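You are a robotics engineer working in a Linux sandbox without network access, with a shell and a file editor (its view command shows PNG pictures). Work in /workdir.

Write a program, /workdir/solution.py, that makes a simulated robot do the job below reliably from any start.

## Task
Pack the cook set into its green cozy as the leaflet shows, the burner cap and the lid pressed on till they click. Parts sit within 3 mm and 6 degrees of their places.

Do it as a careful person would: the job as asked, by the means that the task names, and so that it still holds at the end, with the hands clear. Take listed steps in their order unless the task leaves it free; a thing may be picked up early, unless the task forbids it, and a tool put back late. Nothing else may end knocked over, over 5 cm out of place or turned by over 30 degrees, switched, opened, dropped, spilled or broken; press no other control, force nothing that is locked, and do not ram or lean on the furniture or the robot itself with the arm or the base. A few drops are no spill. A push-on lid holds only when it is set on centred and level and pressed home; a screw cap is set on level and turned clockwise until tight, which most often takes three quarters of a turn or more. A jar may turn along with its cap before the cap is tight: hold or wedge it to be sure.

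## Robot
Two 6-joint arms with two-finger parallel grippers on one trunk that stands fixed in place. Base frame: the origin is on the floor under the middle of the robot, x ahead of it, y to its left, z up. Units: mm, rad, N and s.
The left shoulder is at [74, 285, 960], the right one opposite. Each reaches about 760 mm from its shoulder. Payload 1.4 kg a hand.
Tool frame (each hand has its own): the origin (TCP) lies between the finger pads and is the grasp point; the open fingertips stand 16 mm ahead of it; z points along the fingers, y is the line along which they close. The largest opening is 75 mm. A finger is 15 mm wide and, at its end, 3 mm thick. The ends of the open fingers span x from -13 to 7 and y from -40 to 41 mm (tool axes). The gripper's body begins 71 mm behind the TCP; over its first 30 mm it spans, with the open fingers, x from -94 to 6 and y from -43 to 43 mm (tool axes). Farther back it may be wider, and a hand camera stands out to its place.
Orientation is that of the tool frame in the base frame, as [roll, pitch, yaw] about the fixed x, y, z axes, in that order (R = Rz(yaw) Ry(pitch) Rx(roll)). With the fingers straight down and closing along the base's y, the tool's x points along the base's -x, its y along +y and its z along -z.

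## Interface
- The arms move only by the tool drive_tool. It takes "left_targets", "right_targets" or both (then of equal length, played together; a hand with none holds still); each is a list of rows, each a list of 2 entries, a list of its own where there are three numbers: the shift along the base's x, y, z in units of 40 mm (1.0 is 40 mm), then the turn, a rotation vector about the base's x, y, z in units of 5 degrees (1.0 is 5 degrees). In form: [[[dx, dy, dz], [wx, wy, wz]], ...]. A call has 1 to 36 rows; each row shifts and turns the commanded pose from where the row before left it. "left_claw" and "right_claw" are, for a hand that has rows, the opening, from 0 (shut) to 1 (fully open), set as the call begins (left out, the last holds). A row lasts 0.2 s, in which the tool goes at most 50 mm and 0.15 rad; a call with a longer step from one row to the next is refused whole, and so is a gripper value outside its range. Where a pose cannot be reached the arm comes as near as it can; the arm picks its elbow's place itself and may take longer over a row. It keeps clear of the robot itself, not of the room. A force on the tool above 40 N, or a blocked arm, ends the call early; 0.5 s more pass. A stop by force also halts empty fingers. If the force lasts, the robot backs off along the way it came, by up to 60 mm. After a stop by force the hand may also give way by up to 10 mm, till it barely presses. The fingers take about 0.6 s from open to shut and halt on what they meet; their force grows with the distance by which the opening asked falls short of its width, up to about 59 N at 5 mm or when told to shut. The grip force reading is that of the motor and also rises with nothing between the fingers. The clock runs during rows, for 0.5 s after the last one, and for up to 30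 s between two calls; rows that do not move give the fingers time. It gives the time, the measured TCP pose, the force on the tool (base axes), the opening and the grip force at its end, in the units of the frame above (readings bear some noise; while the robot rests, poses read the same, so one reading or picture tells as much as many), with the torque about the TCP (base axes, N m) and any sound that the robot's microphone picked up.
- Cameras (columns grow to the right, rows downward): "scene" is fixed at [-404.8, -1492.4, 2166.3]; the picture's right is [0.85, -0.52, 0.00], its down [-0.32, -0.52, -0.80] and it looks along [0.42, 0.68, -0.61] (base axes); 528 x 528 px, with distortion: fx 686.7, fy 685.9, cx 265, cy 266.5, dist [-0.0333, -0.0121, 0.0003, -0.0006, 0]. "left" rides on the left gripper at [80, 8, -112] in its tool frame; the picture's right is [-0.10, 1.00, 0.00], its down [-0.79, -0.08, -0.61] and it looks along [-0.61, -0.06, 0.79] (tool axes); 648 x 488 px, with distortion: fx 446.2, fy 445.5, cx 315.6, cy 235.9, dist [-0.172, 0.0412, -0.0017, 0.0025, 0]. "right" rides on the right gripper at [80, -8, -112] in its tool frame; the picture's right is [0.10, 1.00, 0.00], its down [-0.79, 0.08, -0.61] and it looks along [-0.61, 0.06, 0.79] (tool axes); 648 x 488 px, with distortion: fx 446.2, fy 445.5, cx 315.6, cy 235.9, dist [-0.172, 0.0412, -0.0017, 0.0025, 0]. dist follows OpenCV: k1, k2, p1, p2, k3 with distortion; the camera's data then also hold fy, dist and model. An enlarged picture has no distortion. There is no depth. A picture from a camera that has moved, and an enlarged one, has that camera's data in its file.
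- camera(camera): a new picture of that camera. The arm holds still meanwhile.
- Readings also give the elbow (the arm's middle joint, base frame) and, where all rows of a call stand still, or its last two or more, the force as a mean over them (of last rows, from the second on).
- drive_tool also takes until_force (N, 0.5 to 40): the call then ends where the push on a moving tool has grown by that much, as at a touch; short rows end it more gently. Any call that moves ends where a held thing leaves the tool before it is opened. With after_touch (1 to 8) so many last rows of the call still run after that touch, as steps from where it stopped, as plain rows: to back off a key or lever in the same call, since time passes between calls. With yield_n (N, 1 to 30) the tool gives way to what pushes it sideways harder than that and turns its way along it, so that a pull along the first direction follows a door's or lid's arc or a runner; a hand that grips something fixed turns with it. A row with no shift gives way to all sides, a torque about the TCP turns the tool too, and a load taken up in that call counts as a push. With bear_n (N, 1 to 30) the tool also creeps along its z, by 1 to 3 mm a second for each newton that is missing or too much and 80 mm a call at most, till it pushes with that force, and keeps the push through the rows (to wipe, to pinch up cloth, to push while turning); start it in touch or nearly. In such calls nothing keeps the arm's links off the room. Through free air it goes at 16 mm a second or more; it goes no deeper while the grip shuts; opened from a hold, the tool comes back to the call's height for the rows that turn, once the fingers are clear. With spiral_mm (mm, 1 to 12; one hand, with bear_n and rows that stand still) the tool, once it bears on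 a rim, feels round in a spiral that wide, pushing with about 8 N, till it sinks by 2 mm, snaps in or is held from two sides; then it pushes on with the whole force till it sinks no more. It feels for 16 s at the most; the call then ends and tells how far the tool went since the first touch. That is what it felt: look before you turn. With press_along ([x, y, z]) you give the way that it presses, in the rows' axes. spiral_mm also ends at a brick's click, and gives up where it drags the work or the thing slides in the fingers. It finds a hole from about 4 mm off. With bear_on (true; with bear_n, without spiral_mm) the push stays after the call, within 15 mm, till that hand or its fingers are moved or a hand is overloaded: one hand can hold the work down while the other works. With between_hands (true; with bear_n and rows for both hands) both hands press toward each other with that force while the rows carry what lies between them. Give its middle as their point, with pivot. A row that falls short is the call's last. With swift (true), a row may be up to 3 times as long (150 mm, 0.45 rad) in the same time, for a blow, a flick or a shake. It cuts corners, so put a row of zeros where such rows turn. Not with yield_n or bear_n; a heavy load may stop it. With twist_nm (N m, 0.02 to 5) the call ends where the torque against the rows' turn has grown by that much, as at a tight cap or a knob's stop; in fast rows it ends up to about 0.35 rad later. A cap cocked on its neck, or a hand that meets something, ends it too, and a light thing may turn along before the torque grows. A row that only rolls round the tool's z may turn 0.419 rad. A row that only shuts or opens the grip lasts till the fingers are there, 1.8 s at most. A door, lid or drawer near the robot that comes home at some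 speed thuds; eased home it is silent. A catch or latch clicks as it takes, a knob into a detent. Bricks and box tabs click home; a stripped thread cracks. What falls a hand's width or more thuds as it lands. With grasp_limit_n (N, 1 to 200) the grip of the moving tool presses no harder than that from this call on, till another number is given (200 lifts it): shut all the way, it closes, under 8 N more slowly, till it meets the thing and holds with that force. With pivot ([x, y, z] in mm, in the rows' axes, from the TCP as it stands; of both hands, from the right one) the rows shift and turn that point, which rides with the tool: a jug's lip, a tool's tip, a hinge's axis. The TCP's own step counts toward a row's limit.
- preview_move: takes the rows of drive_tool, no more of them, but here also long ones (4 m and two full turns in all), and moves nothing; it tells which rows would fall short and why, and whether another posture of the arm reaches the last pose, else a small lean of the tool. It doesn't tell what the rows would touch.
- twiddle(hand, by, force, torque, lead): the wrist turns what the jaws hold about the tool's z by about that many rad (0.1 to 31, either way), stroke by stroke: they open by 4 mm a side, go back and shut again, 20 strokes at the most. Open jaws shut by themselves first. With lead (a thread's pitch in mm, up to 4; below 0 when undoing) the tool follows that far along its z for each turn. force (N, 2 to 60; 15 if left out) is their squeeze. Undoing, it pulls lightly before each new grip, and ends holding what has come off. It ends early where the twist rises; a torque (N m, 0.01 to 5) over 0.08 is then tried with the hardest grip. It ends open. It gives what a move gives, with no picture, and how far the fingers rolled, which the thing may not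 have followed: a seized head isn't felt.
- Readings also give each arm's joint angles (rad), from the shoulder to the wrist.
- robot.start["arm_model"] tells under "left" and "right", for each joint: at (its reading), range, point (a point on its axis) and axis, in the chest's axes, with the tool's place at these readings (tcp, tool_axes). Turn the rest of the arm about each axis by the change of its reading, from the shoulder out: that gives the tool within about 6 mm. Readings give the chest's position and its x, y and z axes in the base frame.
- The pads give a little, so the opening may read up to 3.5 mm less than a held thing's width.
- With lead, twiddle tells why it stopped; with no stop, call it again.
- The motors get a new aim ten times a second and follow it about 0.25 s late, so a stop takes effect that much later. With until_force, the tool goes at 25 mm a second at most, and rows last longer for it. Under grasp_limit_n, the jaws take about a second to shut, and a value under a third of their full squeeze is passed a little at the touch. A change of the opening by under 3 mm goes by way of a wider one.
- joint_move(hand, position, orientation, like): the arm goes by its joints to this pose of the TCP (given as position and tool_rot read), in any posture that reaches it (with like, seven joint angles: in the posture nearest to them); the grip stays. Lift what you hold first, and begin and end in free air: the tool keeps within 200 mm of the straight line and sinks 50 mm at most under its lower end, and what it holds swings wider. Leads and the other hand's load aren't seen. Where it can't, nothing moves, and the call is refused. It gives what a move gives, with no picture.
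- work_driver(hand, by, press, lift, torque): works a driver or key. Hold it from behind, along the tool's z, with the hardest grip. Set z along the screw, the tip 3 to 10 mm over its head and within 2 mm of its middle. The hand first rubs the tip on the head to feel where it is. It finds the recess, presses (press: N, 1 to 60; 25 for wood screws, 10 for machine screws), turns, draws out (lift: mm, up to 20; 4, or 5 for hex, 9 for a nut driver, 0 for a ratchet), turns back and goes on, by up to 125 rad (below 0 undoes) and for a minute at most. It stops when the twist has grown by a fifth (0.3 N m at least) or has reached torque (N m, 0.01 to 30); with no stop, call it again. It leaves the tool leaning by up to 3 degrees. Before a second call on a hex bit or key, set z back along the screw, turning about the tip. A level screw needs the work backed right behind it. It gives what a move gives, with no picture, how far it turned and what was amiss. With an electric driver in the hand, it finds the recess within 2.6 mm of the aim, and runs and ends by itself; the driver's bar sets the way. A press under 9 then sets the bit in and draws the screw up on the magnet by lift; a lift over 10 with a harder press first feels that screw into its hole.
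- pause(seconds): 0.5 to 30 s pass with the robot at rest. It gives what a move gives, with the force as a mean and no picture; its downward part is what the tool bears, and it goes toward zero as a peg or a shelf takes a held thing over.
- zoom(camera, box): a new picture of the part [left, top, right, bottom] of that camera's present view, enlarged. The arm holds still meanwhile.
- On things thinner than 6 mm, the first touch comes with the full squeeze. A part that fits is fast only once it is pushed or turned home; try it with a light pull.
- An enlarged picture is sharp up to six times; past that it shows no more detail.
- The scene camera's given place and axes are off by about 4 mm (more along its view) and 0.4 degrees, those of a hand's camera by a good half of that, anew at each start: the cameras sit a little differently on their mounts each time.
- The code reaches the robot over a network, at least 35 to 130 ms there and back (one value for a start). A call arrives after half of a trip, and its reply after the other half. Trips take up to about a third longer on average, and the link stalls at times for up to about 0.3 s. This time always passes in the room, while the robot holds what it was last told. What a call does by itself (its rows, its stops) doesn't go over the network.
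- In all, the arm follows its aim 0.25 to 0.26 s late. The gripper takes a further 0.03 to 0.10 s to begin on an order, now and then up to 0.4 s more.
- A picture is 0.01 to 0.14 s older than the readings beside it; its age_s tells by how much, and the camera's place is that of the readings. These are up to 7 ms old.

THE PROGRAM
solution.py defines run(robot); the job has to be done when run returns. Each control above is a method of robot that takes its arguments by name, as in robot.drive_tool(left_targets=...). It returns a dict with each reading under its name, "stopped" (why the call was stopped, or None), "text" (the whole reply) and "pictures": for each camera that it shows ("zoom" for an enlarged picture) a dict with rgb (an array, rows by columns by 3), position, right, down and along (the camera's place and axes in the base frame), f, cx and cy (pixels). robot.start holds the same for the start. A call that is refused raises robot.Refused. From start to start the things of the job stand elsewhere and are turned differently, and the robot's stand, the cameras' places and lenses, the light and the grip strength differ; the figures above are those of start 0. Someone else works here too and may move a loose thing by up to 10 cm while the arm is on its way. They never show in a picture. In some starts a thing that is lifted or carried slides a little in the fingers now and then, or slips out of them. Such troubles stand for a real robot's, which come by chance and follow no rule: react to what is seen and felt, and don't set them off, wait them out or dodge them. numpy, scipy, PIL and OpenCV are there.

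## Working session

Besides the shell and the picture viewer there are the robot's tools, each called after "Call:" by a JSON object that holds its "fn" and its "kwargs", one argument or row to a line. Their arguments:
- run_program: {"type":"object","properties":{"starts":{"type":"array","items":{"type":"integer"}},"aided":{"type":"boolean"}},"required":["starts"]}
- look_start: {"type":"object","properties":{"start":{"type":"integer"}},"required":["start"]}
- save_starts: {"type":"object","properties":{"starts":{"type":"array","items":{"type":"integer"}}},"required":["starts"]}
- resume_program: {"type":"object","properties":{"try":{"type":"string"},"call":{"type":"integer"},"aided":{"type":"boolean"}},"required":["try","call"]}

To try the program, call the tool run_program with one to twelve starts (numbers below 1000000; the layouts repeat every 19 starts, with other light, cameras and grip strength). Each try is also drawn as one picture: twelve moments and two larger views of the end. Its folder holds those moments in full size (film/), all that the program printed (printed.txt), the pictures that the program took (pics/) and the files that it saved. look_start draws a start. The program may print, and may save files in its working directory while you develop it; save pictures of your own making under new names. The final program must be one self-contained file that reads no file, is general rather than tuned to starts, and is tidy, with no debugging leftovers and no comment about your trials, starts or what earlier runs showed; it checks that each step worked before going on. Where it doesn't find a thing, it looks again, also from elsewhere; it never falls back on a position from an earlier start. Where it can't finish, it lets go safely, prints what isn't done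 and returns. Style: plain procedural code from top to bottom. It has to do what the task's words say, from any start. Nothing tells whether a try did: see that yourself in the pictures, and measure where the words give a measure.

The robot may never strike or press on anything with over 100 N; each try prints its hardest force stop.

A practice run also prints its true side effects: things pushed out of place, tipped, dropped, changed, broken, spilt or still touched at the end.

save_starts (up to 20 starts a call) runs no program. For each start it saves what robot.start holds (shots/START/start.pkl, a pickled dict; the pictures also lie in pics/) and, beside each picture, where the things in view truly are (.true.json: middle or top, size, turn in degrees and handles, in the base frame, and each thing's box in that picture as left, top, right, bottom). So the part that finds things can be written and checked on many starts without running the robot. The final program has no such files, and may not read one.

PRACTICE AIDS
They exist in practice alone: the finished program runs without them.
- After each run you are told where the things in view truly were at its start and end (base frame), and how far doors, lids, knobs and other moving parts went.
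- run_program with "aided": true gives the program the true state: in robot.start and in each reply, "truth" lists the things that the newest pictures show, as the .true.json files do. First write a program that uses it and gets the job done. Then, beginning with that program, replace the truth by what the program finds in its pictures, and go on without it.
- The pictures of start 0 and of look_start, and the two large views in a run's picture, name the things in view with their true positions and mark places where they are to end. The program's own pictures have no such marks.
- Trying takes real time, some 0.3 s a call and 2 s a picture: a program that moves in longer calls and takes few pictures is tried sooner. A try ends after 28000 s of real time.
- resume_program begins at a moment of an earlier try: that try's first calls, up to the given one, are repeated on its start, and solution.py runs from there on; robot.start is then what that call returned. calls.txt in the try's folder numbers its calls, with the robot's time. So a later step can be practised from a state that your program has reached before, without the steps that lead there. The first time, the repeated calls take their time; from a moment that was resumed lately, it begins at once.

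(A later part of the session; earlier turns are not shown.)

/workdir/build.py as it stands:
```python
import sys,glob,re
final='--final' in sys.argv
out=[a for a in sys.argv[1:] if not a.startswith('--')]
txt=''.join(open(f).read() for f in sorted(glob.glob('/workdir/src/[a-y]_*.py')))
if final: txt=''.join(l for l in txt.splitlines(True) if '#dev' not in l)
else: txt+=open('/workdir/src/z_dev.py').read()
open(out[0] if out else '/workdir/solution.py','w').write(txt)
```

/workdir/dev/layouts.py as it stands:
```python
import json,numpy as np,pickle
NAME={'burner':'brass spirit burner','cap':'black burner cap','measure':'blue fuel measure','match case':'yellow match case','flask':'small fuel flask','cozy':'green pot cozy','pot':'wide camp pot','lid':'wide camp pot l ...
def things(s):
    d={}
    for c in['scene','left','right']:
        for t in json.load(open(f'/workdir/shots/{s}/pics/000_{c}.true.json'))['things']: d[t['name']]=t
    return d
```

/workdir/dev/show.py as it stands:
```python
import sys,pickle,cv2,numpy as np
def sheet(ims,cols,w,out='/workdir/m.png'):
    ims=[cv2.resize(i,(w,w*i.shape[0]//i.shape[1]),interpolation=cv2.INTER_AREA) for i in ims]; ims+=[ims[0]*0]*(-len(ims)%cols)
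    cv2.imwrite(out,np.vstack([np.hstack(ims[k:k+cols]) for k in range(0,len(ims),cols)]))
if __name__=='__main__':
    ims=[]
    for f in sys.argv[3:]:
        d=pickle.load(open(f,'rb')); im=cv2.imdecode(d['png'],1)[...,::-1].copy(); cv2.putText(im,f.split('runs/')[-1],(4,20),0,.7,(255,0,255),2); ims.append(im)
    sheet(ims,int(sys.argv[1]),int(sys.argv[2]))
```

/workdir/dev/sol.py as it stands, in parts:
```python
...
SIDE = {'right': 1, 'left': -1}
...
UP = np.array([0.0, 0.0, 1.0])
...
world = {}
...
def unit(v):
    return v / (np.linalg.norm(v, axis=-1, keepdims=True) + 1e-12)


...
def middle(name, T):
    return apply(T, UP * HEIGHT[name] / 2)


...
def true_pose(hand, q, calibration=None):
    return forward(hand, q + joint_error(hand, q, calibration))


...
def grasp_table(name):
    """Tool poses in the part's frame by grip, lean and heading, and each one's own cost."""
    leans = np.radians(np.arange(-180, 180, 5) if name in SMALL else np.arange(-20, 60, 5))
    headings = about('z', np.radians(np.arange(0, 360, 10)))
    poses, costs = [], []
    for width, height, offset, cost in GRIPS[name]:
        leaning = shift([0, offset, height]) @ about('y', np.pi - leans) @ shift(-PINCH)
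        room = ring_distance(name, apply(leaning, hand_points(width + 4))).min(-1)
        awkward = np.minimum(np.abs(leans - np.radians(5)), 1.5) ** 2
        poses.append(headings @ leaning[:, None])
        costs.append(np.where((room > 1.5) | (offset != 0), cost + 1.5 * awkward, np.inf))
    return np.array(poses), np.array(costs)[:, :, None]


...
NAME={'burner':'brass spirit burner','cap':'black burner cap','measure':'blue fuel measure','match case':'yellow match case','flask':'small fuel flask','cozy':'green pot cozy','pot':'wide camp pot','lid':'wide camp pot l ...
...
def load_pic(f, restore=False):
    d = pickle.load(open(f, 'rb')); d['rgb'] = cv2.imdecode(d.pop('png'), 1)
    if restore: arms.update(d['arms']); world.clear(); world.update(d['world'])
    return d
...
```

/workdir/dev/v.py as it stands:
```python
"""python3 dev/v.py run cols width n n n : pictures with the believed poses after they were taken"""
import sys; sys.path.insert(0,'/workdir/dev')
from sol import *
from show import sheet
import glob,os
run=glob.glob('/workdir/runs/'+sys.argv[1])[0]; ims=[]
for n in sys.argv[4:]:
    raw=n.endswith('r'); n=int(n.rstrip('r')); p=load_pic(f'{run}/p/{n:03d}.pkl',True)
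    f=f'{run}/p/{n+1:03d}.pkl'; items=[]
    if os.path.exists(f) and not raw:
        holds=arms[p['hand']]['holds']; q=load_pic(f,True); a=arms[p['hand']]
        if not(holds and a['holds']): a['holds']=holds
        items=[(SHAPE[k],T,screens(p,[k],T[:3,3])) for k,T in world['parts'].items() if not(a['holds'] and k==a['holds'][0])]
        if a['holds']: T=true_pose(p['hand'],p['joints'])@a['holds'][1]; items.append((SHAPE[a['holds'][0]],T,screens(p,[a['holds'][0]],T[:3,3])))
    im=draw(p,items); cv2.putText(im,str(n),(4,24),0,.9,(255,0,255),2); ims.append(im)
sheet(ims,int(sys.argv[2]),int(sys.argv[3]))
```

```bash
cd /workdir && python3 - <<'EOF'
import re
p='src/b_plan.py'; s=open(p).read()
s=s.replace("awkward = np.minimum(np.abs(leans - np.radians(5)), 1.5) ** 2","awkward = np.minimum(np.abs(leans - np.radians(5)), 1.5) ** 2 + 2 * (name == 'cap') * (leans < 0)")
open(p,'w').write(s)
EOF
python3 build.py && python3 build.py dev/sol.py && cd dev && OMP_NUM_THREADS=1 python3 p1.py 15 12 4 10
```

```text
15 pot:L25(0.5) cadd:R20(0.5) burn:R40'(1.3) cap:R30'(3.5) matc:R10(0.7) meas:R15'(2.3) flas:R40'(1.6) lid:L30(0.7) 1s
12 pot:L20(0.4) cadd:L25(1.2) burn:R40'(1.5) cap:R30'(3.6) matc:R20'(0.9) meas:L45(1.5) flas:R35'(1.7) lid:L25(0.5) 1s
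4 pot:L20'(0.4) cadd:L10(0.6) burn:L5'(1.2) cap:L0(2.3) matc:L20'(1.0) meas:L50'(2.0) flas:L40(1.4) lid:L25(0.4) 1s
10 pot:L20(0.4) cadd:L20(0.8) burn:R45'(1.6) cap:R40'(4.4) matc:R25'(1.7) meas:L35'(1.2) flas:R40'(1.8) lid:L40(0.9) 1s
```

Call:
{"fn": "run_program", "kwargs": {
  "starts": [15,12],
  "aided": true
}}

```text
start 15: the program ran to its end; ended at 1269 s after 566 calls; force stops 0; side effects: none; picture: runs/017_start15/film.png
truly, at the start (base frame, mm): wide camp pot middle [374.0, 228.0, 782.0], turned -159.0 degrees; orange caddy middle [370.0, -188.0, 775.0], turned -98.0 degrees; brass spirit burner middle [593.0, -347.0, 768.0], turned -6.0 degrees; small fuel flask middle [612.0, -176.0, 774.0], turned 4.0 degrees; blue fuel measure middle [425.0, -337.0, 770.0], turned -149.0 degrees; yellow match case middle [444.0, -383.0, 774.0], turned -173.0 degrees; black burner cap middle [514.0, -242.0, 756.0], turned 180.0 degrees; wide camp pot lid middle [574.0, 300.0, 761.0], turned -73.0 degrees; cook set board middle [479.0, -20.0, 744.0], turned -90.0 degrees; green pot cozy middle [504.0, -20.0, 767.0], turned -90.0 degrees
truly, at the end (base frame, mm): wide camp pot middle [561.0, -223.0, 787.0], turned 139.0 degrees; orange caddy middle [560.0, -224.0, 783.0], turned -76.0 degrees; brass spirit burner middle [589.0, -197.0, 788.0], turned 103.0 degrees; small fuel flask middle [655.0, -178.0, 765.0], turned 43.0 degrees; blue fuel measure middle [426.0, -337.0, 770.0], turned -149.0 degrees; yellow match case middle [445.0, -382.0, 774.0], turned -173.0 degrees; black burner cap middle [597.0, -199.0, 804.0], turned -158.0 degrees; wide camp pot lid middle [575.0, 301.0, 761.0], turned -73.0 degrees; green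 pot cozy middle [560.0, -223.0, 767.0], turned -102.0 degrees
The pot is not in the middle of the cozy.
Not packed: cap, match case, measure, flask, lid

start 12: the program ran to its end; ended at 870 s after 380 calls; force stops 0; side effects: none; picture: runs/017_start12/film.png
truly, at the start (base frame, mm): wide camp pot middle [330.0, 255.0, 782.0], turned 84.0 degrees; orange caddy middle [380.0, -136.0, 775.0], turned 97.0 degrees; brass spirit burner middle [519.0, -50.0, 768.0], turned -90.0 degrees; small fuel flask middle [415.0, -276.0, 774.0], turned 107.0 degrees; blue fuel measure middle [330.0, -279.0, 770.0], turned 102.0 degrees; yellow match case middle [534.0, -111.0, 774.0], turned 125.0 degrees; black burner cap middle [520.0, -279.0, 756.0], turned 35.0 degrees; wide camp pot lid middle [535.0, 423.0, 761.0], turned 79.0 degrees; green pot cozy middle [454.0, 80.0, 767.0], turned -90.0 degrees; cook set board middle [429.0, 80.0, 744.0], turned -90.0 degrees; cook set leaflet middle [721.0, 56.0, 873.0], turned -93.0 degrees
truly, at the end (base frame, mm): wide camp pot middle [459.0, 81.0, 787.0], turned -8.0 degrees; orange caddy middle [460.0, 80.0, 783.0], turned -95.0 degrees; brass spirit burner middle [331.0, 19.0, 768.0], turned -44.0 degrees; small fuel flask middle [415.0, -276.0, 774.0], turned 107.0 degrees; blue fuel measure middle [330.0, -279.0, 770.0], turned 102.0 degrees; yellow match case middle [534.0, -111.0, 774.0], turned 125.0 degrees; black burner cap middle [331.0, 19.0, 786.0], turned 166.0 degrees; wide camp pot lid middle [535.0, 423.0, 761.0], turned 79.0 degrees; teal pack towel middle [465.0, -662.0, 761.0]; cook set board middle [429.0, 80.0, 744.0], turned -90.0 degrees; green pot cozy middle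 [458.0, 81.0, 767.0], turned -90.0 degrees
Not packed: cap, match case, measure, flask, lid
```

```bash
cd /workdir && grep -v "held\|settle\|approach" runs/017_start12/log.txt | cut -c1-220 | sed -n '14,140p'
```

```text
  189 PLAN pot left True g1 lean 20 cost 0.4 (pick 0.2 put 0.2)
  198 inspect left 27 0.88 TRUE pot-cozy [-124.0 175.0]
  209     lag [1.2 -0.0 -0.0]
  211   grip width 2.80 off [0.3 0.6 -0.7]
  212   heading 0.00 0.22
  223   steer 31 0.80 h 45.00 miss [0.5 -0.0 -2.7] 0.51 TRUE pot-cozy [2.0 0.0]
  226   steer 32 0.80 h 37 miss [0.7 0.1 -0.4] 0.16 TRUE pot-cozy [2.0 0.0]
  236     lag [0.2 0.1 1.0]
  236   lowered 1.04 TRUE pot-cozy [0.0 0.0]
  245 inspect left 33 0.78 TRUE pot-cozy [0.0 1.0] est [-0.9 1.8]
  245 seated? pot 34 0.62 miss [-2.2 2.1 2.3] 0.33 yaw -62.4 TRUE pot-cozy [0.0 1.0] est [-0.9 1.8]
  250 confirm caddy left 35 0.82 [-5.5 1.9 8.6] tilt 0.7/0 yaw 98.2/98 
  250 moved? flask 0.44 [12.0 -44.2 -18.8] tilt 77.0/0
  265 route right room 11
  270 confirm flask right 37 0.75 [-2.6 4.6 3.2] tilt 0.7/0 
  270 PLAN caddy left True g0 lean 25 cost 0.9 (pick 0.5 put 0.4)
  270 route right room 11
  290     lag [-1.2 1.8 -5.1]
  292   grip width 12.80 off [-3.7 1.9 -4.0]
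  293   heading 0.00 0.34
  305   steer 41 0.74 h 77.20 miss [-2.3 2.2 -0.6] 0.39 TRUE [-1.0 3.0 74.1] t1
  311   steer 42 0.78 h 77.20 miss [-0.5 0.5 1.0] 0.08 TRUE [1.0 0.0 76.1] t0
  314   steer 43 0.78 h 69 miss [-0.2 -1.8 -0.4] 0.03 TRUE [0.0 -1.0 67.1] t0
  318   steer 44 0.75 h 69 miss [-0.4 0.2 0.3] 0.21 TRUE [0.0 0.0 67.1] t1
  331     lag [0.5 -0.5 3.7]
  334     lag [0.7 -0.4 3.4]
  336     lag [0.3 -0.4 2.7]
  339   lowered 2.68 TRUE [1.0 1.0 1.1] t0
  352 inspect left 45 0.77 TRUE pot-cozy [0.0 1.0] est [-0.7 1.7]
  352 seated? caddy 46 0.76 miss [-0.1 1.0 0.6] 0.52 yaw 0.5 TRUE [1.0 1.0 0.1] t0
  361 confirm burner right 47 0.78 [-6.0 7.5 3.3] tilt 0.0/0 
  361 PLAN burner right True g1 lean 35 cost 1.5 (pick 1.0 put 0.5)
  371 inspect right 49 0.82 TRUE pot-cozy [0.0 1.0] est [-0.7 -0.6]
  382     lag [1.1 0.1 0.4]
  384   grip width 42.30 off [1.1 0.2 -0.4]
  385   heading 5.00 0.68
  395   steer 53 0.88 h 73.20 miss [0.8 -0.3 -0.1] 0.11 TRUE [0.0 0.0 73.0] t1
  400   steer 54 0.76 h 17.30 miss [0.9 -1.7 -1.3] 0.15 TRUE [0.0 -1.0 17.0] t0
  404   steer 55 0.79 h 17.30 miss [-0.4 -0.1 0.4] 0.10 TRUE [-1.0 0.0 19.0] t0
  412     lag [-0.0 -0.2 0.4]
  412   lowered 0.37 TRUE [-0.6 0.0 1.0] t0
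  423 inspect right 56 0.78 TRUE pot-cozy [1.0 1.0] est [-0.8 -0.9]
  423 seated? burner 57 0.67 miss [-0.4 0.2 -2.1] 0.05 yaw 155.2 TRUE [-0.6 0.0 0.0] t0
  428 confirm cap right 58 0.86 [-3.0 4.5 2.0] tilt 0.2/0 
  428 PLAN cap right False g1 lean 0 cost 10.5 (pick 2.3 put 0.4)
  443     lag [0.0 -1.8 0.1]
  446   grip width 44.00 off [-0.7 0.7 -1.3]
  447   heading 10.00 0.40
  474 confirm cap right 64 0.87 [-3.8 4.6 3.8] tilt 0.2/0 
  474 moved? match case 0.65 [-47.6 255.4 5.9] tilt 0.0/0
  487 confirm match case left 66 0.00 no truth 
  487 PLAN cap left True g1 lean 0 cost 3.0 (pick 1.0 put 2.0)
  490 inspect left 67 0.79 TRUE pot-cozy [1.0 1.0] est [-0.8 1.8]
  503     lag [-0.1 -0.1 -1.6]
  505   grip width 44.00 off [0.0 0.2 -1.2]
  506   heading 15.00 1.53
  512   steer 71 0.80 h 43.22 miss [-1.5 -0.6 -0.2] 0.15 TRUE [-1.0 -1.0 44.2] t0
  516   steer 72 0.85 h 14 miss [2.5 -0.8 -1.4] 0.31 TRUE [3.0 -1.0 14.2] t0
  520   steer 73 0.84 h 14 miss [2.1 -1.7 -0.7] 0.11 TRUE [3.0 -2.0 15.2] t0
  523   steer 74 0.84 h 14 miss [0.9 -1.9 0.1] 0.03 TRUE [2.0 -2.0 16.2] t0
  526   steer 75 0.84 h 14 miss [1.8 0.5 -0.4] 0.17 TRUE [3.0 1.0 15.2] t0
  529   steer 76 0.84 h 14 miss [1.8 -1.1 -0.3] 0.08 TRUE [3.0 -1.0 15.2] t0
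  532   steer 77 0.84 h 14 miss [1.5 -0.9 -0.3] 0.06 TRUE [2.0 -1.0 16.2] t0
  540     lag [0.2 -0.1 0.5]
  540   lowered 0.53 TRUE [0.0 0.0 1.2] t0
  543   press 5 [-0.4 0.1 -1.5] [0.0 0.1 0.1] [5.4 -2.7 5.0]
  546   press 10 [-1.1 0.6 -2.8] [-0.0 0.3 -0.2] [1.1 0.1 8.6]
  549 REPLY left None {'heard': 'snap'}
  549   press 16 [-1.5 0.4 -5.1] [0.1 0.5 -0.1] [0.5 -0.1 14.0]
  552   press 23 [-2.2 0.8 -6.7] [0.2 0.5 -0.1] [-1.1 -0.5 20.5]
  555   press 30 [-4.3 1.6 -9.3] [0.7 1.3 -0.1] [0.5 -0.4 25.8]
  564   heading 355.00 1.58
  571   steer 79 0.80 h 43.10 miss [0.9 -2.4 -1.3] 0.24 TRUE [0.0 0.0 -0.8] t1
  575   steer 80 0.83 h 14 miss [1.9 -1.7 2.3] 0.54 TRUE [0.0 0.0 0.2] t1
  579   steer 81 0.84 h 14 miss [2.2 -0.0 -0.4] 0.09 TRUE [0.0 0.0 0.2] t0
  582   steer 82 0.82 h 14 miss [0.2 -1.3 -0.8] 0.33 TRUE [0.0 0.0 0.2] t1
  590     lag [2.2 -0.5 10.3]
  593     lag [2.8 -0.8 10.0]
  596     lag [2.8 -1.4 9.6]
  598   lowered 9.57 TRUE [0.0 0.0 0.2] t1
  605   heading 355.00 1.58
  611   steer 84 0.78 h 42.91 miss [-0.9 -1.7 -0.8] 0.21 TRUE [0.0 0.0 -0.8] t0
  615   steer 85 0.84 h 14 miss [1.7 -0.3 -0.3] 0.18 TRUE [0.0 0.0 0.2] t0
  618   steer 86 0.83 h 14 miss [1.1 -2.0 -0.2] 0.17 TRUE [0.0 0.0 0.2] t0
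  622   steer 87 0.83 h 14 miss [1.9 -1.9 -0.8] 0.12 TRUE [0.0 0.0 0.2] t0
  625   steer 88 0.83 h 14 miss [1.6 -0.8 0.2] 0.10 TRUE [0.0 0.0 0.2] t0
  628   steer 89 0.82 h 14 miss [1.1 -1.9 -0.2] 0.19 TRUE [0.0 0.0 -0.8] t0
  631   steer 90 0.82 h 14 miss [1.7 -1.1 -1.0] 0.16 TRUE [0.0 0.0 0.2] t0
  639     lag [1.7 -0.6 9.7]
  642     lag [2.2 0.9 9.3]
  644     lag [2.3 0.6 8.3]
  648   lowered 8.30 TRUE [0.0 0.0 0.2] t1
  684 confirm cap left 93 0.64 [-3.8 2.0 5.5] tilt 0.7/0 
  684 PLAN cap left True g0 lean 5 cost 2.3 (pick 0.2 put 2.1)
  700     lag [-0.5 2.3 -0.6]
  702   grip width 44.00 off [-2.2 1.5 -0.3]
  703   heading 5.00 1.59
  711   steer 98 0.78 h 42.46 miss [-0.9 -0.2 -2.3] 0.19 TRUE [0.0 0.0 0.2] t0
  715   steer 99 0.81 h 14 miss [1.6 -0.9 -0.0] 0.03 TRUE [0.0 0.0 0.2] t0
  719   steer 100 0.81 h 14 miss [2.4 0.1 -0.4] 0.03 TRUE [0.0 0.0 0.2] t0
  722   steer 101 0.81 h 14 miss [1.5 -1.1 -1.3] 0.10 TRUE [0.0 0.0 0.2] t0
  726   steer 102 0.80 h 14 miss [0.3 -1.6 0.8] 0.07 TRUE [0.0 0.0 0.2] t0
  734     lag [-0.4 0.9 0.7]
  734   lowered 0.70 TRUE [-1.0 0.0 -0.8] t0
  737   press 5 [-2.5 0.5 -2.6] [0.1 0.4 0.3] [-2.9 2.3 2.2]
  740   press 10 [-1.9 0.8 -3.6] [0.3 0.5 0.1] [5.1 -3.5 8.3]
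  743   press 16 [-2.7 0.4 -5.1] [0.4 0.9 0.0] [-1.0 0.7 13.3]
  746   press 23 [-3.9 1.2 -6.8] [0.4 0.9 0.0] [-1.7 0.0 19.9]
  750   press 30 [-6.4 2.9 -10.2] [0.8 1.5 0.2] [-0.6 0.1 26.3]
  759   heading 5.00 1.52
  762   steer 104 0.78 h 42.18 miss [-0.9 -1.3 -0.5] 0.20 TRUE [0.0 1.0 0.2] t0
  766   steer 105 0.80 h 14 miss [2.2 -1.1 0.0] 0.18 TRUE [0.0 0.0 0.2] t0
  770   steer 106 0.81 h 14 miss [2.0 -0.7 0.6] 0.11 TRUE [0.0 0.0 0.2] t0
  773   steer 107 0.81 h 14 miss [1.1 -1.4 -0.2] 0.13 TRUE [0.0 0.0 0.2] t0
  776   steer 108 0.80 h 14 miss [0.6 -0.8 -0.6] 0.05 TRUE [0.0 0.0 0.2] t0
  784     lag [-1.8 -0.1 1.8]
  784   lowered 1.76 TRUE [0.0 0.0 0.2] t0
  787   press 5 [-2.4 -0.1 -2.4] [0.1 0.5 0.2] [6.7 -3.8 3.5]
  790   press 10 [-3.2 -0.0 -4.2] [0.1 0.8 -0.0] [-1.9 1.1 6.9]
  793   press 16 [-3.8 0.8 -5.5] [0.3 1.0 0.0] [-0.8 1.1 13.3]
  796   press 23 [-4.6 1.1 -7.1] [0.5 1.1 0.2] [-1.1 0.0 20.4]
  800   press 30 [-7.1 2.9 -10.1] [0.8 1.6 -0.1] [-0.8 0.0 25.7]
  809   heading 0.00 1.57
  813   steer 110 0.77 h 41.91 miss [0.3 -2.7 0.7] 0.14 TRUE [0.0 0.0 -0.8] t0
  817   steer 111 0.79 h 14 miss [1.9 -1.7 0.8] 0.23 TRUE [0.0 1.0 0.2] t0
  820   steer 112 0.78 h 14 miss [1.7 -2.4 0.9] 0.13 TRUE [0.0 0.0 -0.8] t0
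  824   steer 113 0.79 h 14 miss [1.5 -0.7 -0.7] 0.12 TRUE [0.0 0.0 0.2] t0
```

```bash
cd /workdir && grep -v "held\|settle\|approach" runs/017_start15/log.txt | cut -c1-220 | sed -n '14,170p'
```

```text
  193 inspect left 26 0.89 TRUE pot-cozy [-130.0 248.0]
  204     lag [-0.4 0.8 -1.7]
  205   grip width 2.60 off [-0.8 -0.7 -1.5]
  207   heading 355.00 0.38
  219   steer 30 0.79 h 45.00 miss [-3.7 2.8 1.0] 0.42 TRUE pot-cozy [-2.0 0.0]
  228   steer 31 0.77 h 45.00 miss [0.0 1.1 2.9] 0.20 TRUE pot-cozy [1.0 -1.0]
  234   steer 32 0.80 h 37 miss [-1.1 1.5 -3.6] 0.38 TRUE pot-cozy [0.0 1.0]
  237   steer 33 0.79 h 37 miss [-1.2 2.0 3.2] 0.49 TRUE pot-cozy [0.0 1.0]
  240   steer 34 0.80 h 37 miss [-0.6 1.7 0.9] 0.34 TRUE pot-cozy [1.0 0.0]
  243   steer 35 0.80 h 37 miss [-1.9 2.4 -1.8] 0.25 TRUE pot-cozy [0.0 1.0]
  246   steer 36 0.81 h 37 miss [-0.7 1.1 -0.7] 0.06 TRUE pot-cozy [0.0 1.0]
  256     lag [1.5 -0.1 0.8]
  256   lowered 0.84 TRUE pot-cozy [1.0 0.0]
  266 inspect left 37 0.74 TRUE pot-cozy [1.0 0.0] est [0.6 1.3]
  266 seated? pot 38 0.62 miss [-1.7 2.3 3.1] 0.14 yaw -81.0 TRUE pot-cozy [1.0 0.0] est [0.6 1.3]
  268 confirm pot left 39 0.56 [-8.0 1.1 2.9] tilt 0.5/0 
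  268 moved? match case 0.48 [95.3 96.0 -6.2] tilt 76.5/0
  283 confirm match case right 41 0.00 no truth 
  283 PLAN pot right True g1 lean 30 cost 0.6 (pick 0.5 put 0.1)
  288 inspect right 42 0.77 TRUE pot-cozy [1.0 0.0]
  299     lag [0.8 0.0 -0.5]
  301   grip width 2.90 off [0.1 0.1 -0.5]
  302   heading 5.00 0.20
  313   steer 46 0.72 h 45.00 miss [1.5 1.6 3.2] 0.95 TRUE pot-cozy [1.0 6.0]
  316   steer 47 0.71 h 37 miss [1.3 0.3 -0.2] 0.37 TRUE pot-cozy [-1.0 4.0]
  319   steer 48 0.72 h 37 miss [0.0 -0.2 -1.3] 0.15 TRUE pot-cozy [-3.0 3.0]
  329     lag [-0.1 0.6 2.2]
  329   lowered 2.25 TRUE pot-cozy [0.0 1.0]
  338 inspect right 49 0.79 TRUE pot-cozy [0.0 0.0] est [0.5 2.9]
  338 seated? pot 50 0.66 miss [-2.0 -0.4 2.0] 0.45 yaw -40.9 TRUE pot-cozy [0.0 0.0] est [0.5 2.9]
  338 CENTRE left [0.5 2.9 0.0] 0.47 0.00
  354     lag [-1.0 0.9 -0.6]
  366 inspect left 53 0.80 TRUE pot-cozy [0.0 -1.0] est [0.1 1.1]
  374 confirm caddy right 54 0.85 [-11.0 -0.2 2.5] tilt 0.4/0 yaw -98.6/-98 
  374 PLAN caddy right True g0 lean 20 cost 0.4 (pick 0.2 put 0.2)
  389 inspect right 56 0.77 TRUE pot-cozy [0.0 -1.0] est [1.3 2.4]
  399     lag [0.4 -1.3 -0.8]
  401   grip width 12.80 off [-0.5 1.0 -0.6]
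  402   heading 0.00 0.18
  411   steer 60 0.61 h 77.20 miss [-3.1 0.4 -4.3] 0.22 TRUE [1.0 3.0 74.1] t0
  415   steer 61 0.75 h 77.20 miss [-1.6 -0.7 1.4] 0.10 TRUE [3.0 2.0 78.1] t0
  419   steer 62 0.78 h 69 miss [-2.2 -3.6 0.8] 0.07 TRUE [4.0 1.0 68.1] t0
  422   steer 63 0.60 h 69 miss [-3.4 0.5 -0.8] 0.26 TRUE [3.0 5.0 68.1] t0
  425   steer 64 0.75 h 69 miss [-0.5 -0.1 2.9] 0.19 TRUE [7.0 5.0 71.1] t0
  438     lag [12.5 9.8 61.2]
  441     lag [14.8 11.9 60.9]
  445     lag [17.0 13.4 60.0]
  448   lowered 60.04 TRUE [21.0 15.0 62.1] t8
  458   heading 0.00 0.20
  462   steer 66 0.83 h 77.20 miss [-13.8 -9.5 0.6] 0.12 TRUE [-3.0 -2.0 74.1] t0
  466   steer 67 0.72 h 77.20 miss [-0.8 -0.5 -3.0] 0.21 TRUE [9.0 6.0 72.1] t0
  470   steer 68 0.55 h 69 miss [-1.6 0.2 -1.2] 0.12 TRUE [8.0 9.0 65.1] t0
  474   steer 69 0.64 h 69 miss [-1.5 -1.8 -1.8] 0.04 TRUE [9.0 6.0 65.1] t0
  480   steer 70 0.63 h 69 miss [-3.1 -1.8 -2.2] 0.04 TRUE [9.0 7.0 64.1] t0
  483   steer 71 0.65 h 69 miss [-0.3 -0.0 2.9] 0.34 TRUE [12.0 9.0 69.1] t0
  496     lag [8.4 6.0 62.5]
  499     lag [11.1 7.4 61.9]
  502     lag [12.3 9.5 61.2]
  506   lowered 61.17 TRUE [21.0 14.0 62.1] t7
  516   heading 0.00 0.35
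  520   steer 73 0.77 h 77.20 miss [-12.5 -9.7 3.9] 0.03 TRUE [1.0 2.0 75.1] t0
  524   steer 74 0.63 h 77.20 miss [0.1 0.8 -4.7] 0.10 TRUE [11.0 10.0 69.1] t0
  528   steer 75 0.64 h 69 miss [-2.0 -1.3 -0.4] 0.11 TRUE [10.0 9.0 66.1] t0
  531   steer 76 0.63 h 69 miss [0.1 0.9 1.1] 0.29 TRUE [12.0 11.0 67.1] t0
  544     lag [8.1 5.4 62.6]
  547     lag [11.0 6.3 61.8]
  550     lag [12.8 8.9 61.6]
  554   lowered 61.61 TRUE [22.0 15.0 62.1] t7
  588 confirm caddy right 79 0.86 [-11.0 -1.6 2.6] tilt 0.3/0 yaw -98.5/-98 
  588 PLAN caddy left True g0 lean 35 cost 0.6 (pick 0.5 put 0.1)
  605 inspect left 81 0.66 TRUE pot-cozy [1.0 1.0] est [-8.9 9.6]
  615     lag [-1.3 1.8 -1.8]
  617   grip width 12.60 off [-1.6 0.1 0.9]
  618   heading 0.00 0.05
  628   steer 85 0.71 h 77.20 miss [-11.7 5.4 -0.1] 0.20 TRUE [-5.0 1.0 77.1] t0
  632   steer 86 0.71 h 77.20 miss [0.8 0.4 1.5] 0.11 TRUE [6.0 -3.0 80.1] t0
  635   steer 87 0.69 h 69 miss [-0.9 0.7 -2.9] 0.42 TRUE [3.0 -2.0 66.1] t0
  639   steer 88 0.80 h 69 miss [-0.5 -0.4 1.5] 0.24 TRUE [2.0 -3.0 71.1] t0
  651     lag [2.3 0.8 2.5]
  655     lag [1.5 0.7 0.8]
  658   lowered 0.84 TRUE [1.0 -1.0 1.1] t0
  668 inspect left 89 0.69 TRUE pot-cozy [1.0 0.0] est [-8.9 9.2]
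  668 seated? caddy 90 0.77 miss [0.4 -0.7 1.7] 0.50 yaw -0.3 TRUE [0.0 0.0 0.1] t0
  677 confirm burner right 91 0.77 [-10.3 0.2 -0.6] tilt 0.4/0 
  677 PLAN burner right True g1 lean 30 cost 2.5 (pick 0.7 put 1.8)
  687 inspect right 93 0.69 TRUE pot-cozy [1.0 0.0] est [-10.2 5.4]
  699     lag [0.8 -1.2 0.6]
  701   grip width 42.50 off [1.5 0.1 0.1]
  702   heading 5.00 5.45
  714   steer 97 0.67 h 73.70 miss [-1.4 1.1 -0.5] 0.09 TRUE [-2.4 -1.0 74.0] t1
  720   steer 98 0.63 h 17.30 miss [-0.2 -3.6 1.7] 0.16 TRUE [-1.4 -4.0 19.0] t1
  723   steer 99 0.71 h 17.30 miss [-2.2 -2.1 0.1] 0.16 TRUE [-3.4 -3.0 17.0] t1
  726   steer 100 0.69 h 17.30 miss [-1.3 -2.7 -1.4] 0.13 TRUE [-2.4 -3.0 16.0] t1
  732   steer 101 0.68 h 17.30 miss [-1.8 -0.3 -0.7] 0.04 TRUE [-3.4 -1.0 16.0] t1
  738   steer 102 0.68 h 17.30 miss [-0.3 -0.9 2.1] 0.34 TRUE [-1.4 -2.0 19.0] t1
  746     lag [0.9 1.8 2.5]
  746   lowered 2.49 TRUE [-1.1 0.0 1.0] t0
  757 inspect right 103 0.65 TRUE pot-cozy [1.0 0.0] est [-8.5 5.4]
  757 seated? burner 104 0.66 miss [2.2 -0.4 3.6] 0.12 yaw -146.1 TRUE [-1.1 0.0 0.0] t0
  767 confirm burner left 105 0.55 [-9.3 -2.1 2.2] tilt 0.3/0 
  767 PLAN burner right True g1 lean 50 cost 9.6 (pick 5.6 put 4.0)
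  783 inspect right 107 0.65 TRUE pot-cozy [1.0 0.0] est [-9.0 5.6]
  803 confirm burner left 110 0.53 [-9.5 -1.8 2.6] tilt 0.4/0 
  803 PLAN burner right True g1 lean 35 cost 5.1 (pick 2.8 put 2.2)
  829     lag [-0.3 1.6 -0.6]
  830   grip width 42.40 off [0.4 -0.2 -0.2]
  832   heading 5.00 1.74
  842   steer 115 0.63 h 73.45 miss [1.9 2.7 -1.8] 0.32 TRUE [0.5 2.1 72.0] t1
  845   steer 116 0.70 h 73.45 miss [-1.6 -1.5 0.0] 0.22 TRUE [-2.5 -1.9 73.0] t1
  850   steer 117 0.61 h 17.30 miss [-1.5 -3.1 1.2] 0.18 TRUE [-2.5 -1.9 18.0] t1
  854   steer 118 0.67 h 17.30 miss [1.0 -0.7 -0.3] 0.26 TRUE [-0.5 -0.9 16.0] t1
  862     lag [2.7 1.7 2.8]
  865     lag [1.2 0.5 2.0]
  868   lowered 2.02 TRUE [-0.9 -0.9 1.0] t0
  879 inspect right 119 0.70 TRUE pot-cozy [0.0 -1.0] est [-8.4 10.0]
  879 seated? burner 120 0.70 miss [2.3 0.3 1.7] 0.12 yaw -155.1 TRUE [-0.9 -0.9 0.0] t0
  884 confirm cap right 121 0.88 [-10.7 -2.1 0.3] tilt 0.4/0 
  884 PLAN cap right True g1 lean 30 cost 7.1 (pick 4.0 put 3.1)
  902     lag [-1.3 -1.6 0.1]
  904   grip width 43.60 off [-1.9 0.6 1.2]
  905   heading 0.00 1.87
  914   steer 126 0.68 h 43.23 miss [0.5 0.8 1.3] 0.22 TRUE [1.0 2.0 45.2] t0
  918   steer 127 0.62 h 14 miss [-2.4 -0.1 1.1] 0.28 TRUE [-2.0 1.0 15.2] t0
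  922   steer 128 0.63 h 14 miss [-1.2 -0.9 -1.1] 0.19 TRUE [0.0 1.0 12.2] t1
  925   steer 129 0.64 h 14 miss [-0.4 -0.6 0.0] 0.29 TRUE [0.0 1.0 14.2] t1
  933     lag [-0.2 1.4 2.7]
  936     lag [-0.7 0.4 2.3]
  939   lowered 2.27 TRUE [0.0 1.0 2.2] t1
  943   press 5 [-0.4 0.4 0.1] [0.4 0.0 0.1] [1.4 1.3 4.5]
  946 REPLY right None {'heard': 'snap'}
  946   press 10 [-2.8 0.4 -2.9] [0.3 0.3 0.3] [-3.0 -1.3 8.2]
  950   press 16 [-4.5 -0.3 -5.4] [-0.2 0.9 0.3] [-1.7 -0.6 15.0]
  954   press 23 [-7.2 -2.0 -9.8] [-0.4 1.5 0.3] [-3.1 -1.5 21.0]
  957 REPLY right stopped in row 11 (right hand): the arm was blocked; the commanded pose is now the measured one {'stopped in row 11 (right hand)': 'the arm was blocked; the commanded pose is now the measured one'}
  957   press 30 [0.3 2.4 0.1] [1.7 -0.3 0.5] [0.0 -1.6 0.6]
  964   heading 5.00 1.78
  974   steer 131 0.39 h 43.13 miss [2.1 2.5 -5.5] 0.26 TRUE [0.0 0.0 -0.8] t1
  977   steer 132 0.42 h 43.13 miss [-0.2 1.1 -1.6] 0.19 TRUE [0.0 0.0 0.2] t1
  981   steer 133 0.46 h 14 miss [0.7 -2.4 -0.0] 0.05 TRUE [0.0 1.0 0.2] t1
  987   steer 134 0.49 h 14 miss [0.4 -2.9 0.1] 0.04 TRUE [0.0 1.0 -0.8] t1
  990   steer 135 0.52 h 14 miss [-1.0 -0.3 -0.9] 0.08 TRUE [0.0 0.0 0.2] t1
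  998     lag [1.9 0.5 1.4]
  998   lowered 1.43 TRUE [0.0 0.0 0.2] t0
 1002   press 5 [0.9 1.0 -1.5] [0.3 0.3 -0.1] [-1.4 -1.0 6.2]
 1006   press 10 [-0.1 1.3 -3.1] [0.1 0.5 0.0] [-1.2 -1.2 9.4]
 1009   press 16 [-0.2 -1.0 -5.6] [-0.1 1.1 -0.0] [2.2 2.0 15.6]
 1013   press 23 [-3.5 0.0 -10.1] [-0.3 1.7 0.2] [-2.1 -1.4 22.5]
 1016 REPLY right stopped in row 9 (right hand): the arm was blocked; the commanded pose is now the measured one {'stopped in row 9 (right hand)': 'the arm was blocked; the commanded pose is now the measured one'}
 1016   press 30 [2.3 2.8 -0.8] [1.2 0.9 0.1] [-1.4 -2.1 3.9]
 1023   heading 10.00 2.80
 1028   steer 137 0.63 h 44.37 miss [1.1 -1.5 -1.1] 0.76 TRUE [0.0 0.0 0.2] t1
 1034   steer 138 0.57 h 14 miss [0.1 -2.0 1.3] 0.29 TRUE [0.0 0.0 0.2] t1
 1037   steer 139 0.62 h 14 miss [-0.8 -0.7 1.4] 0.30 TRUE [0.0 0.0 0.2] t1
 1046     lag [1.8 0.9 2.3]
 1046   lowered 2.33 TRUE [0.0 0.0 -0.8] t1
 1049   press 5 [1.1 0.8 -0.6] [0.3 0.2 0.0] [2.8 1.2 5.9]
 1053   press 10 [0.3 1.5 -2.3] [0.3 0.3 0.1] [7.6 4.0 9.2]
```

```bash
cd /workdir && grep -v "held\|settle\|approach" runs/017_start15/log.txt | cut -c1-200 | sed -n '171,230p'; python3 dev/v.py 017_start15 3 520 56 60 61 62 63 64
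```

```text
 1056   press 16 [0.0 -0.8 -5.6] [0.1 1.0 -0.1] [-6.2 -3.7 15.3]
 1060   press 23 [-3.0 0.5 -9.6] [-0.1 1.7 0.1] [1.9 0.0 22.8]
 1063 REPLY right stopped in row 11 (right hand): the arm was blocked; the commanded pose is now the measured one {'stopped in row 11 (right hand)': 'the arm was blocked; the commanded pose is now the
 1063   press 30 [2.1 3.1 -0.5] [1.7 0.8 0.0] [-1.7 -1.9 3.5]
 1107 confirm cap right 142 0.51 [-9.3 0.8 -0.4] tilt 31.7/32 
 1107 PLAN cap right True g0 lean 45 cost 3.1 (pick 1.0 put 2.1)
 1127     lag [4.7 -0.8 -4.8]
 1129   grip width 44.00 off [-2.5 3.1 -4.3]
 1130 LOST cap 44.00
 1138 confirm cap right 147 0.37 [50.3 15.9 -65.0] tilt 31.7/27 
 1153 confirm cap right 149 0.15 [-346.3 -162.3 -53.9] tilt 0.0/27 
 1178 confirm cap right 154 0.25 [33.1 22.2 -51.0] tilt 32.4/27 
 1183 confirm cap right 155 0.71 [-10.3 1.2 -1.2] tilt 27.0/27 
 1183 PLAN cap right True g0 lean 45 cost 3.3 (pick 1.2 put 2.1)
 1202     lag [1.0 -1.7 4.7]
 1205     lag [-4.1 -1.7 -4.8]
 1210   grip width 43.80 off [1.0 0.8 2.4]
 1211   heading 0.00 inf
 1214 LOST cap 43.80
 1218 CENTRE right [-12.6 16.7 0.0] 0.56 0.00
 1226 inspect right 162 0.00 TRUE pot-cozy [1.0 0.0] est [-12.6 16.7]
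 1229 inspect right 163 0.00 TRUE pot-cozy [1.0 0.0] est [-12.6 16.7]
 1229 CENTRE right [-12.6 16.7 0.0] 0.56 0.00
 1237 inspect right 165 0.00 TRUE pot-cozy [1.0 0.0] est [-12.6 16.7]
 1240 inspect right 166 0.00 TRUE pot-cozy [1.0 0.0] est [-12.6 16.7]
 1240 CENTRE right [-12.6 16.7 0.0] 0.56 0.00
 1248 inspect right 168 0.00 TRUE pot-cozy [1.0 0.0] est [-12.6 16.7]
 1252 inspect right 169 0.00 TRUE pot-cozy [1.0 0.0] est [-12.6 16.7]
 1252 CENTRE right [-12.6 16.7 0.0] 0.56 0.00
 1260 inspect right 171 0.00 TRUE pot-cozy [1.0 0.0] est [-12.6 16.7]
 1263 inspect right 172 0.00 TRUE pot-cozy [1.0 0.0] est [-12.6 16.7]
```

View /workdir/m.png

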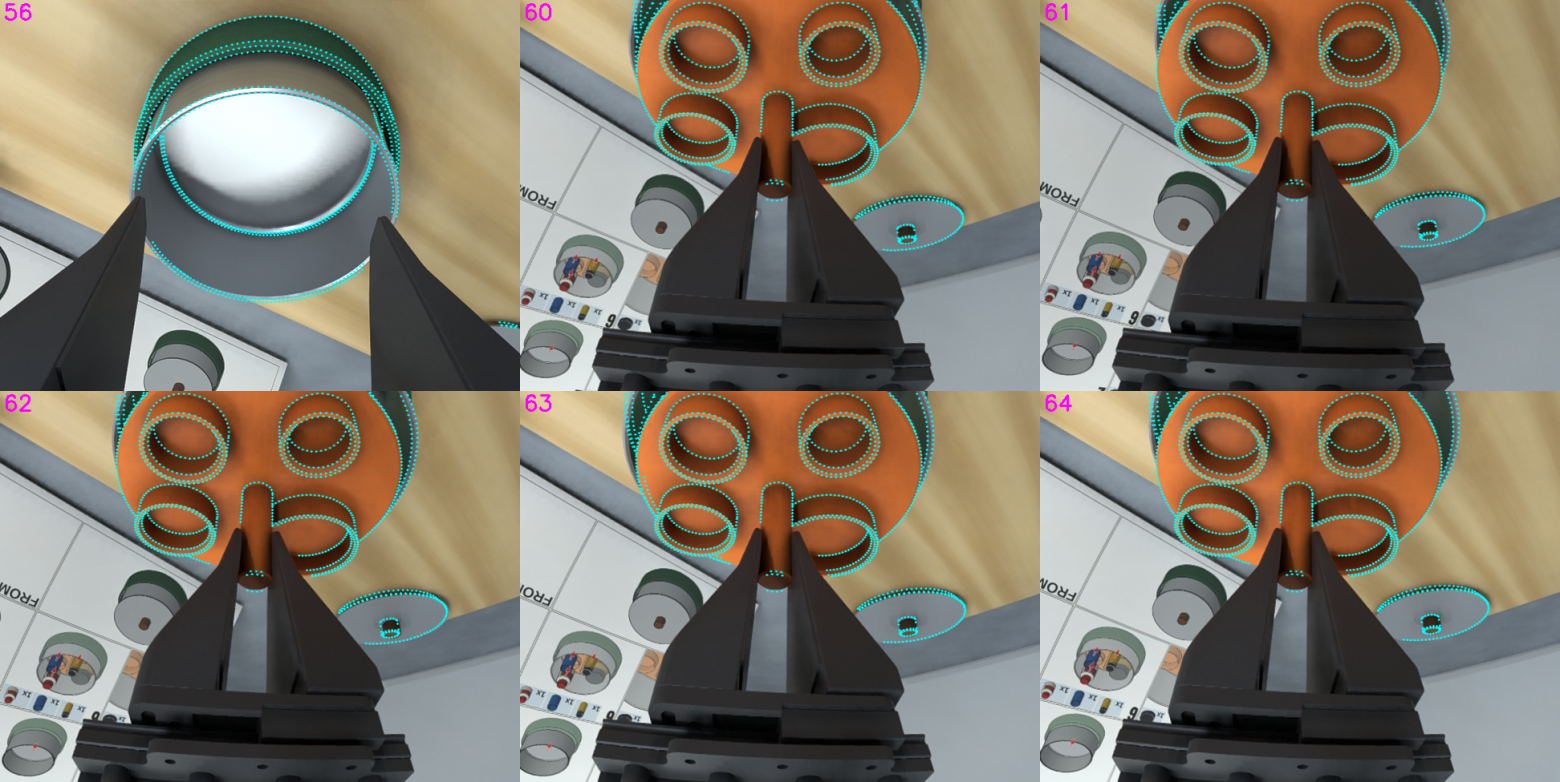

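```bash
cd /workdir && cat > dev/j1.py <<'EOF'
import sys; sys.path.insert(0,'/workdir/dev')
from sol import *
np.set_printoptions(precision=1,suppress=True,linewidth=220)
run='/workdir/runs/'+sys.argv[1]
for n in map(int,sys.argv[2:]):
    p=load_pic(f'{run}/p/{n:03d}.pkl',True); q=load_pic(f'{run}/p/{n+1:03d}.pkl',True)
    P=world['parts']; tool=true_pose(p['hand'],p['joints']); rad=unit((tool[:3,3]-[60,-300*SIDE[p['hand']],0])*[1,1,0]); tan=np.cross(UP,rad)
    k='caddy' if 'caddy' in world['packed'] else 'pot'
    t=p['truth'].get(NAME[k]); d=middle(k,P[k])-(t['centre'] if t else 0)
    print(n,p['hand'],k,P[k][:3,3],'err',d,'rad %.1f tan %.1f'%(d@rad,d@tan),'q',p['joints']*1000)
EOF
OMP_NUM_THREADS=1 python3 dev/j1.py 017_start12 33 41 42 43 44 45 49 53 54 55 56 67 71 72 73 74 75 76 77 79 80 81 82 84 85 86 87 88 89; OMP_NUM_THREADS=1 python3 dev/j1.py 017_start15 37 42 49 53 56 60 61 62 63 64 89 93 97 98 99 100 101 102 103 115 116 117 118 126 127 128 129
```

```text
33 left pot [450.2  87.4 758.8] err [-6.   6.4  4.9] rad -8.3 tan 2.7 q [ 497.4  461.7 1508.8  979.6 1531.   -55.1]
41 left pot [450.7  84.8 757.8] err [-6.5  3.9  3.8] rad -7.6 tan 0.2 q [ 576.7  751.8 1194.6 1207.4 1968.  1622.4]
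42 left pot [450.4  82.9 757.6] err [-6.7  2.4  3.7] rad -7.0 tan -1.3 q [ 583.1  756.8 1179.8 1213.4 1971.2 1633. ]
43 left pot [450.2  84.6 758.5] err [-6.7  3.7  4.6] rad -7.6 tan -0.1 q [ 583.8  766.3 1198.6 1186.7 1970.5 1633.1]
44 left caddy [451.4  83.9 761.2] err [ -4.6   2.9 -62.8] rad -5.4 tan 0.3 q [ 581.3  763.4 1202.2 1186.5 1969.8 1625. ]
45 left caddy [451.9  86.7 762.6] err [-5.   4.7  5.6] rad -6.6 tan 1.7 q [ 502.3  471.6 1497.7  978.8 1543.5  -32. ]
49 right caddy [449.9  88.2 763.1] err [-6.9  5.7  6. ] rad -1.0 tan 8.9 q [ 758.2  969.1  627.3 1361.7 1572.   -34.7]
53 right caddy [448.7  88.  761.8] err [-7.9  5.4  4.8] rad -1.4 tan 9.4 q [ 741.4  996.1  827.7  831.1 1176.4 -678.4]
54 right caddy [449.5  89.  762.1] err [-7.   6.6  5.1] rad 0.1 tan 9.6 q [ 740.8 1031.7  986.9  635.6 1176.2 -674.1]
55 right caddy [449.3  89.1 763. ] err [-7.2  6.8  6. ] rad 0.1 tan 9.9 q [ 744.  1028.9  982.7  641.  1175.6 -669.6]
56 right caddy [449.6  87.9 764.3] err [-7.2  5.6  7.3] rad -1.2 tan 9.0 q [ 764.3  979.7  608.4 1372.4 1574.4  -31.7]
67 left caddy [450.1  85.6 763.5] err [-6.7  3.5  6.5] rad -7.6 tan -0.1 q [ 483.   466.  1494.6  984.  1536.8  -50.3]
71 left caddy [452.9  84.9 763.4] err [-3.8  2.9  6.4] rad -4.7 tan 1.1 q [  524.9   750.4  1287.1  1080.4  1541.8 -1240. ]
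72 left caddy [452.6  84.2 763.5] err [-4.2  2.2  6.5] rad -4.7 tan 0.3 q [  523.4   797.4  1328.7   989.3  1544.2 -1244.8]
73 left caddy [452.4  83.5 763.3] err [-4.5  1.5  6.3] rad -4.7 tan -0.6 q [  527.3   804.8  1313.5  1004.7  1543.9 -1243.9]
74 left caddy [453.   84.6 763.6] err [-4.   2.5  6.6] rad -4.7 tan 0.6 q [  526.2   798.5  1319.5  1004.1  1544.6 -1241.1]
75 left caddy [452.8  84.4 763.7] err [-4.2  2.3  6.7] rad -4.8 tan 0.4 q [  520.8   798.3  1321.7  1003.6  1543.8 -1245.8]
76 left caddy [452.7  84.4 763.7] err [-4.2  2.3  6.7] rad -4.8 tan 0.3 q [  525.5   801.5  1316.1  1005.7  1547.4 -1241.7]
77 left caddy [452.6  84.4 763.6] err [-4.3  2.2  6.6] rad -4.9 tan 0.2 q [  525.5   798.4  1320.6  1003.8  1547.3 -1242. ]
79 left caddy [453.4  85.2 764.5] err [-3.5  3.   7.5] rad -4.4 tan 1.2 q [  533.    705.8  1363.7  1051.5  1549.1 -1584.4]
80 left caddy [453.1  83.9 764.2] err [-3.8  1.7  7.2] rad -4.2 tan -0.0 q [  533.8   733.1  1425.4   954.2  1551.3 -1580.5]
81 left caddy [452.8  83.4 764. ] err [-4.2  1.2  7. ] rad -4.3 tan -0.7 q [  535.    742.   1423.3   954.3  1559.2 -1579.7]
82 left caddy [452.7  83.6 763.8] err [-4.3  1.3  6.8] rad -4.5 tan -0.6 q [  538.9   743.   1423.1   958.4  1557.8 -1573.5]
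84 left caddy [455.1  84.3 765. ] err [-3.8  2.   8. ] rad -4.3 tan 0.2 q [  538.6   705.   1363.1  1051.7  1563.1 -1576.9]
85 left caddy [455.   83.4 764.2] err [-3.9  1.2  7.2] rad -4.1 tan -0.6 q [  536.    747.5  1412.7   959.   1566.2 -1582.6]
86 left caddy [455.1  83.5 764.2] err [-3.8  1.2  7.2] rad -4.0 tan -0.5 q [  540.5   748.8  1409.6   959.8  1568.7 -1573.1]
87 left caddy [455.2  83.7 764.3] err [-3.8  1.3  7.3] rad -4.0 tan -0.4 q [  540.6   752.1  1406.6   960.3  1572.5 -1576.9]
88 left caddy [454.7  83.1 764.2] err [-4.3  0.7  7.2] rad -4.2 tan -1.1 q [  540.9   747.4  1411.5   959.9  1573.3 -1576.7]
89 left caddy [454.7  83.4 764. ] err [-4.3  1.   7. ] rad -4.3 tan -0.9 q [  542.2   750.   1408.2   962.5  1571.4 -1572.2]
37 left pot [497.7 -18.3 755.6] err [-7.5  0.9  1.6] rad -6.6 tan -3.8 q [ 638.9  912.2  738.5 1291.6 1595.6  117.1]
42 right pot [497.  -18.2 756.8] err [-8.   1.1  2.9] rad -6.1 tan 5.2 q [ 575.8  771.7 1006.5 1154.1 1597.1   57.1]
49 right pot [485.6 -18.4 756.3] err [-10.8   0.9   2.3] rad -8.6 tan 6.6 q [ 586.7  724.5 1089.6 1110.6 1605.6   67. ]
53 left pot [480.7 -22.7 756.2] err [-11.   -3.    2.3] rad -6.9 tan -9.0 q [ 647.4  870.5  826.3 1250.6 1607.7  141.5]
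56 right pot [481.4 -18.4 755. ] err [-10.7   1.1   1.1] rad -8.4 tan 6.8 q [ 588.6  692.6 1141.9 1091.3 1600.5   69.8]
60 right pot [483.5 -19.8 758.3] err [-9.2  2.3  4.4] rad -6.4 tan 7.0 q [ 593.9  804.5 1089.8  856.5 1550.6  -94.5]
61 right pot [484.2 -20.2 756.2] err [-9.5  2.   2.2] rad -6.8 tan 7.0 q [ 586.4  807.  1071.3  872.1 1542.9  -98.6]
62 right pot [485.1 -16.7 755.7] err [-9.7  5.1  1.6] rad -5.3 tan 9.5 q [ 588.3  812.8 1098.4  838.3 1546.5  -96.1]
63 right pot [486.7 -17.4 756.3] err [-8.5  4.8  2.1] rad -4.4 tan 8.7 q [ 591.6  819.  1092.3  834.4 1542.5  -94. ]
64 right pot [487.  -17.  755.6] err [-8.6  5.3  1.3] rad -4.3 tan 9.2 q [ 589.4  831.2 1058.3  856.7 1546.4  -93.9]
89 left caddy [514.   -5.8 757.5] err [-6.3 -4.9  0.4] rad -2.5 tan -7.6 q [ 597.5  654.3 1279.1  846.4 1603.1   75.5]
93 right caddy [512.   -0.5 758.2] err [-8.4 -0.2  1.1] rad -7.2 tan 4.3 q [ 562.8  936.5  725.7 1269.  1596.    41.1]
97 right caddy [512.8  -4.7 759.8] err [-7.  -4.2  2.7] rad -8.2 tan 0.7 q [ 576.7 1066.8  651.8 1035.3 1184.6 -834.5]
98 right caddy [509.4  -2.6 759.1] err [-10.8  -2.2   2. ] rad -10.0 tan 4.6 q [ 572.3 1065.   875.1  815.8 1178.  -838.5]
99 right caddy [509.6  -3.  758.8] err [-10.2  -2.9   1.6] rad -10.0 tan 3.7 q [ 577.7 1059.8  893.1  800.9 1182.7 -837. ]
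100 right caddy [509.6  -2.5 758.9] err [-10.2  -2.5   1.7] rad -9.7 tan 4.0 q [ 575.1 1067.9  882.8  806.1 1177.7 -839.3]
101 right caddy [509.5  -2.8 758.9] err [-10.2  -3.    1.7] rad -10.0 tan 3.7 q [ 579.3 1068.4  878.9  806.4 1180.  -835.5]
102 right caddy [509.2  -3.  758.5] err [-10.5  -3.2   1.3] rad -10.4 tan 3.6 q [ 575.6 1060.7  886.4  801.2 1176.7 -835.4]
103 right caddy [513.5  -1.3 756.6] err [-7.9  0.  -0.5] rad -6.7 tan 4.2 q [ 569.2  891.1  811.4 1231.4 1597.5   37.4]
115 right caddy [509.   -4.1 759.6] err [-10.1  -1.4   2.5] rad -9.0 tan 4.8 q [ 548.8 1008.   797.2  938.4 1075.8 -917.1]
116 right caddy [510.3  -4.8 759.1] err [-8.7 -2.2  2. ] rad -8.3 tan 3.3 q [ 544.4  982.9  837.1  930.1 1077.7 -923.1]
117 right caddy [508.9  -4.1 758.5] err [-10.2  -1.7   1.4] rad -9.3 tan 4.6 q [ 542.2 1013.5 1003.7  730.1 1073.5 -922.9]
118 right caddy [508.1  -3.5 758.8] err [-10.9  -1.4   1.7] rad -9.6 tan 5.3 q [ 545.3 1022.1  993.1  724.2 1075.6 -920.3]
126 right caddy [509.4  -3.3 758.3] err [-10.   -1.2   1.2] rad -8.7 tan 4.9 q [ 590.8  928.4  990.1  742.1 1274.9 -582.5]
127 right caddy [509.7  -2.9 758.4] err [-9.5 -0.9  1.3] rad -8.2 tan 4.9 q [ 593.9  941.2 1085.6  633.  1275.6 -584.8]
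128 right caddy [509.9  -3.  758.3] err [-9.4 -0.7  1.2] rad -8.0 tan 5.0 q [ 592.6  954.5 1069.2  642.6 1278.8 -588.2]
129 right caddy [509.5  -2.6 758.5] err [-9.7 -0.3  1.3] rad -8.1 tan 5.5 q [ 592.1  948.7 1076.4  634.6 1277.7 -585.2]
```

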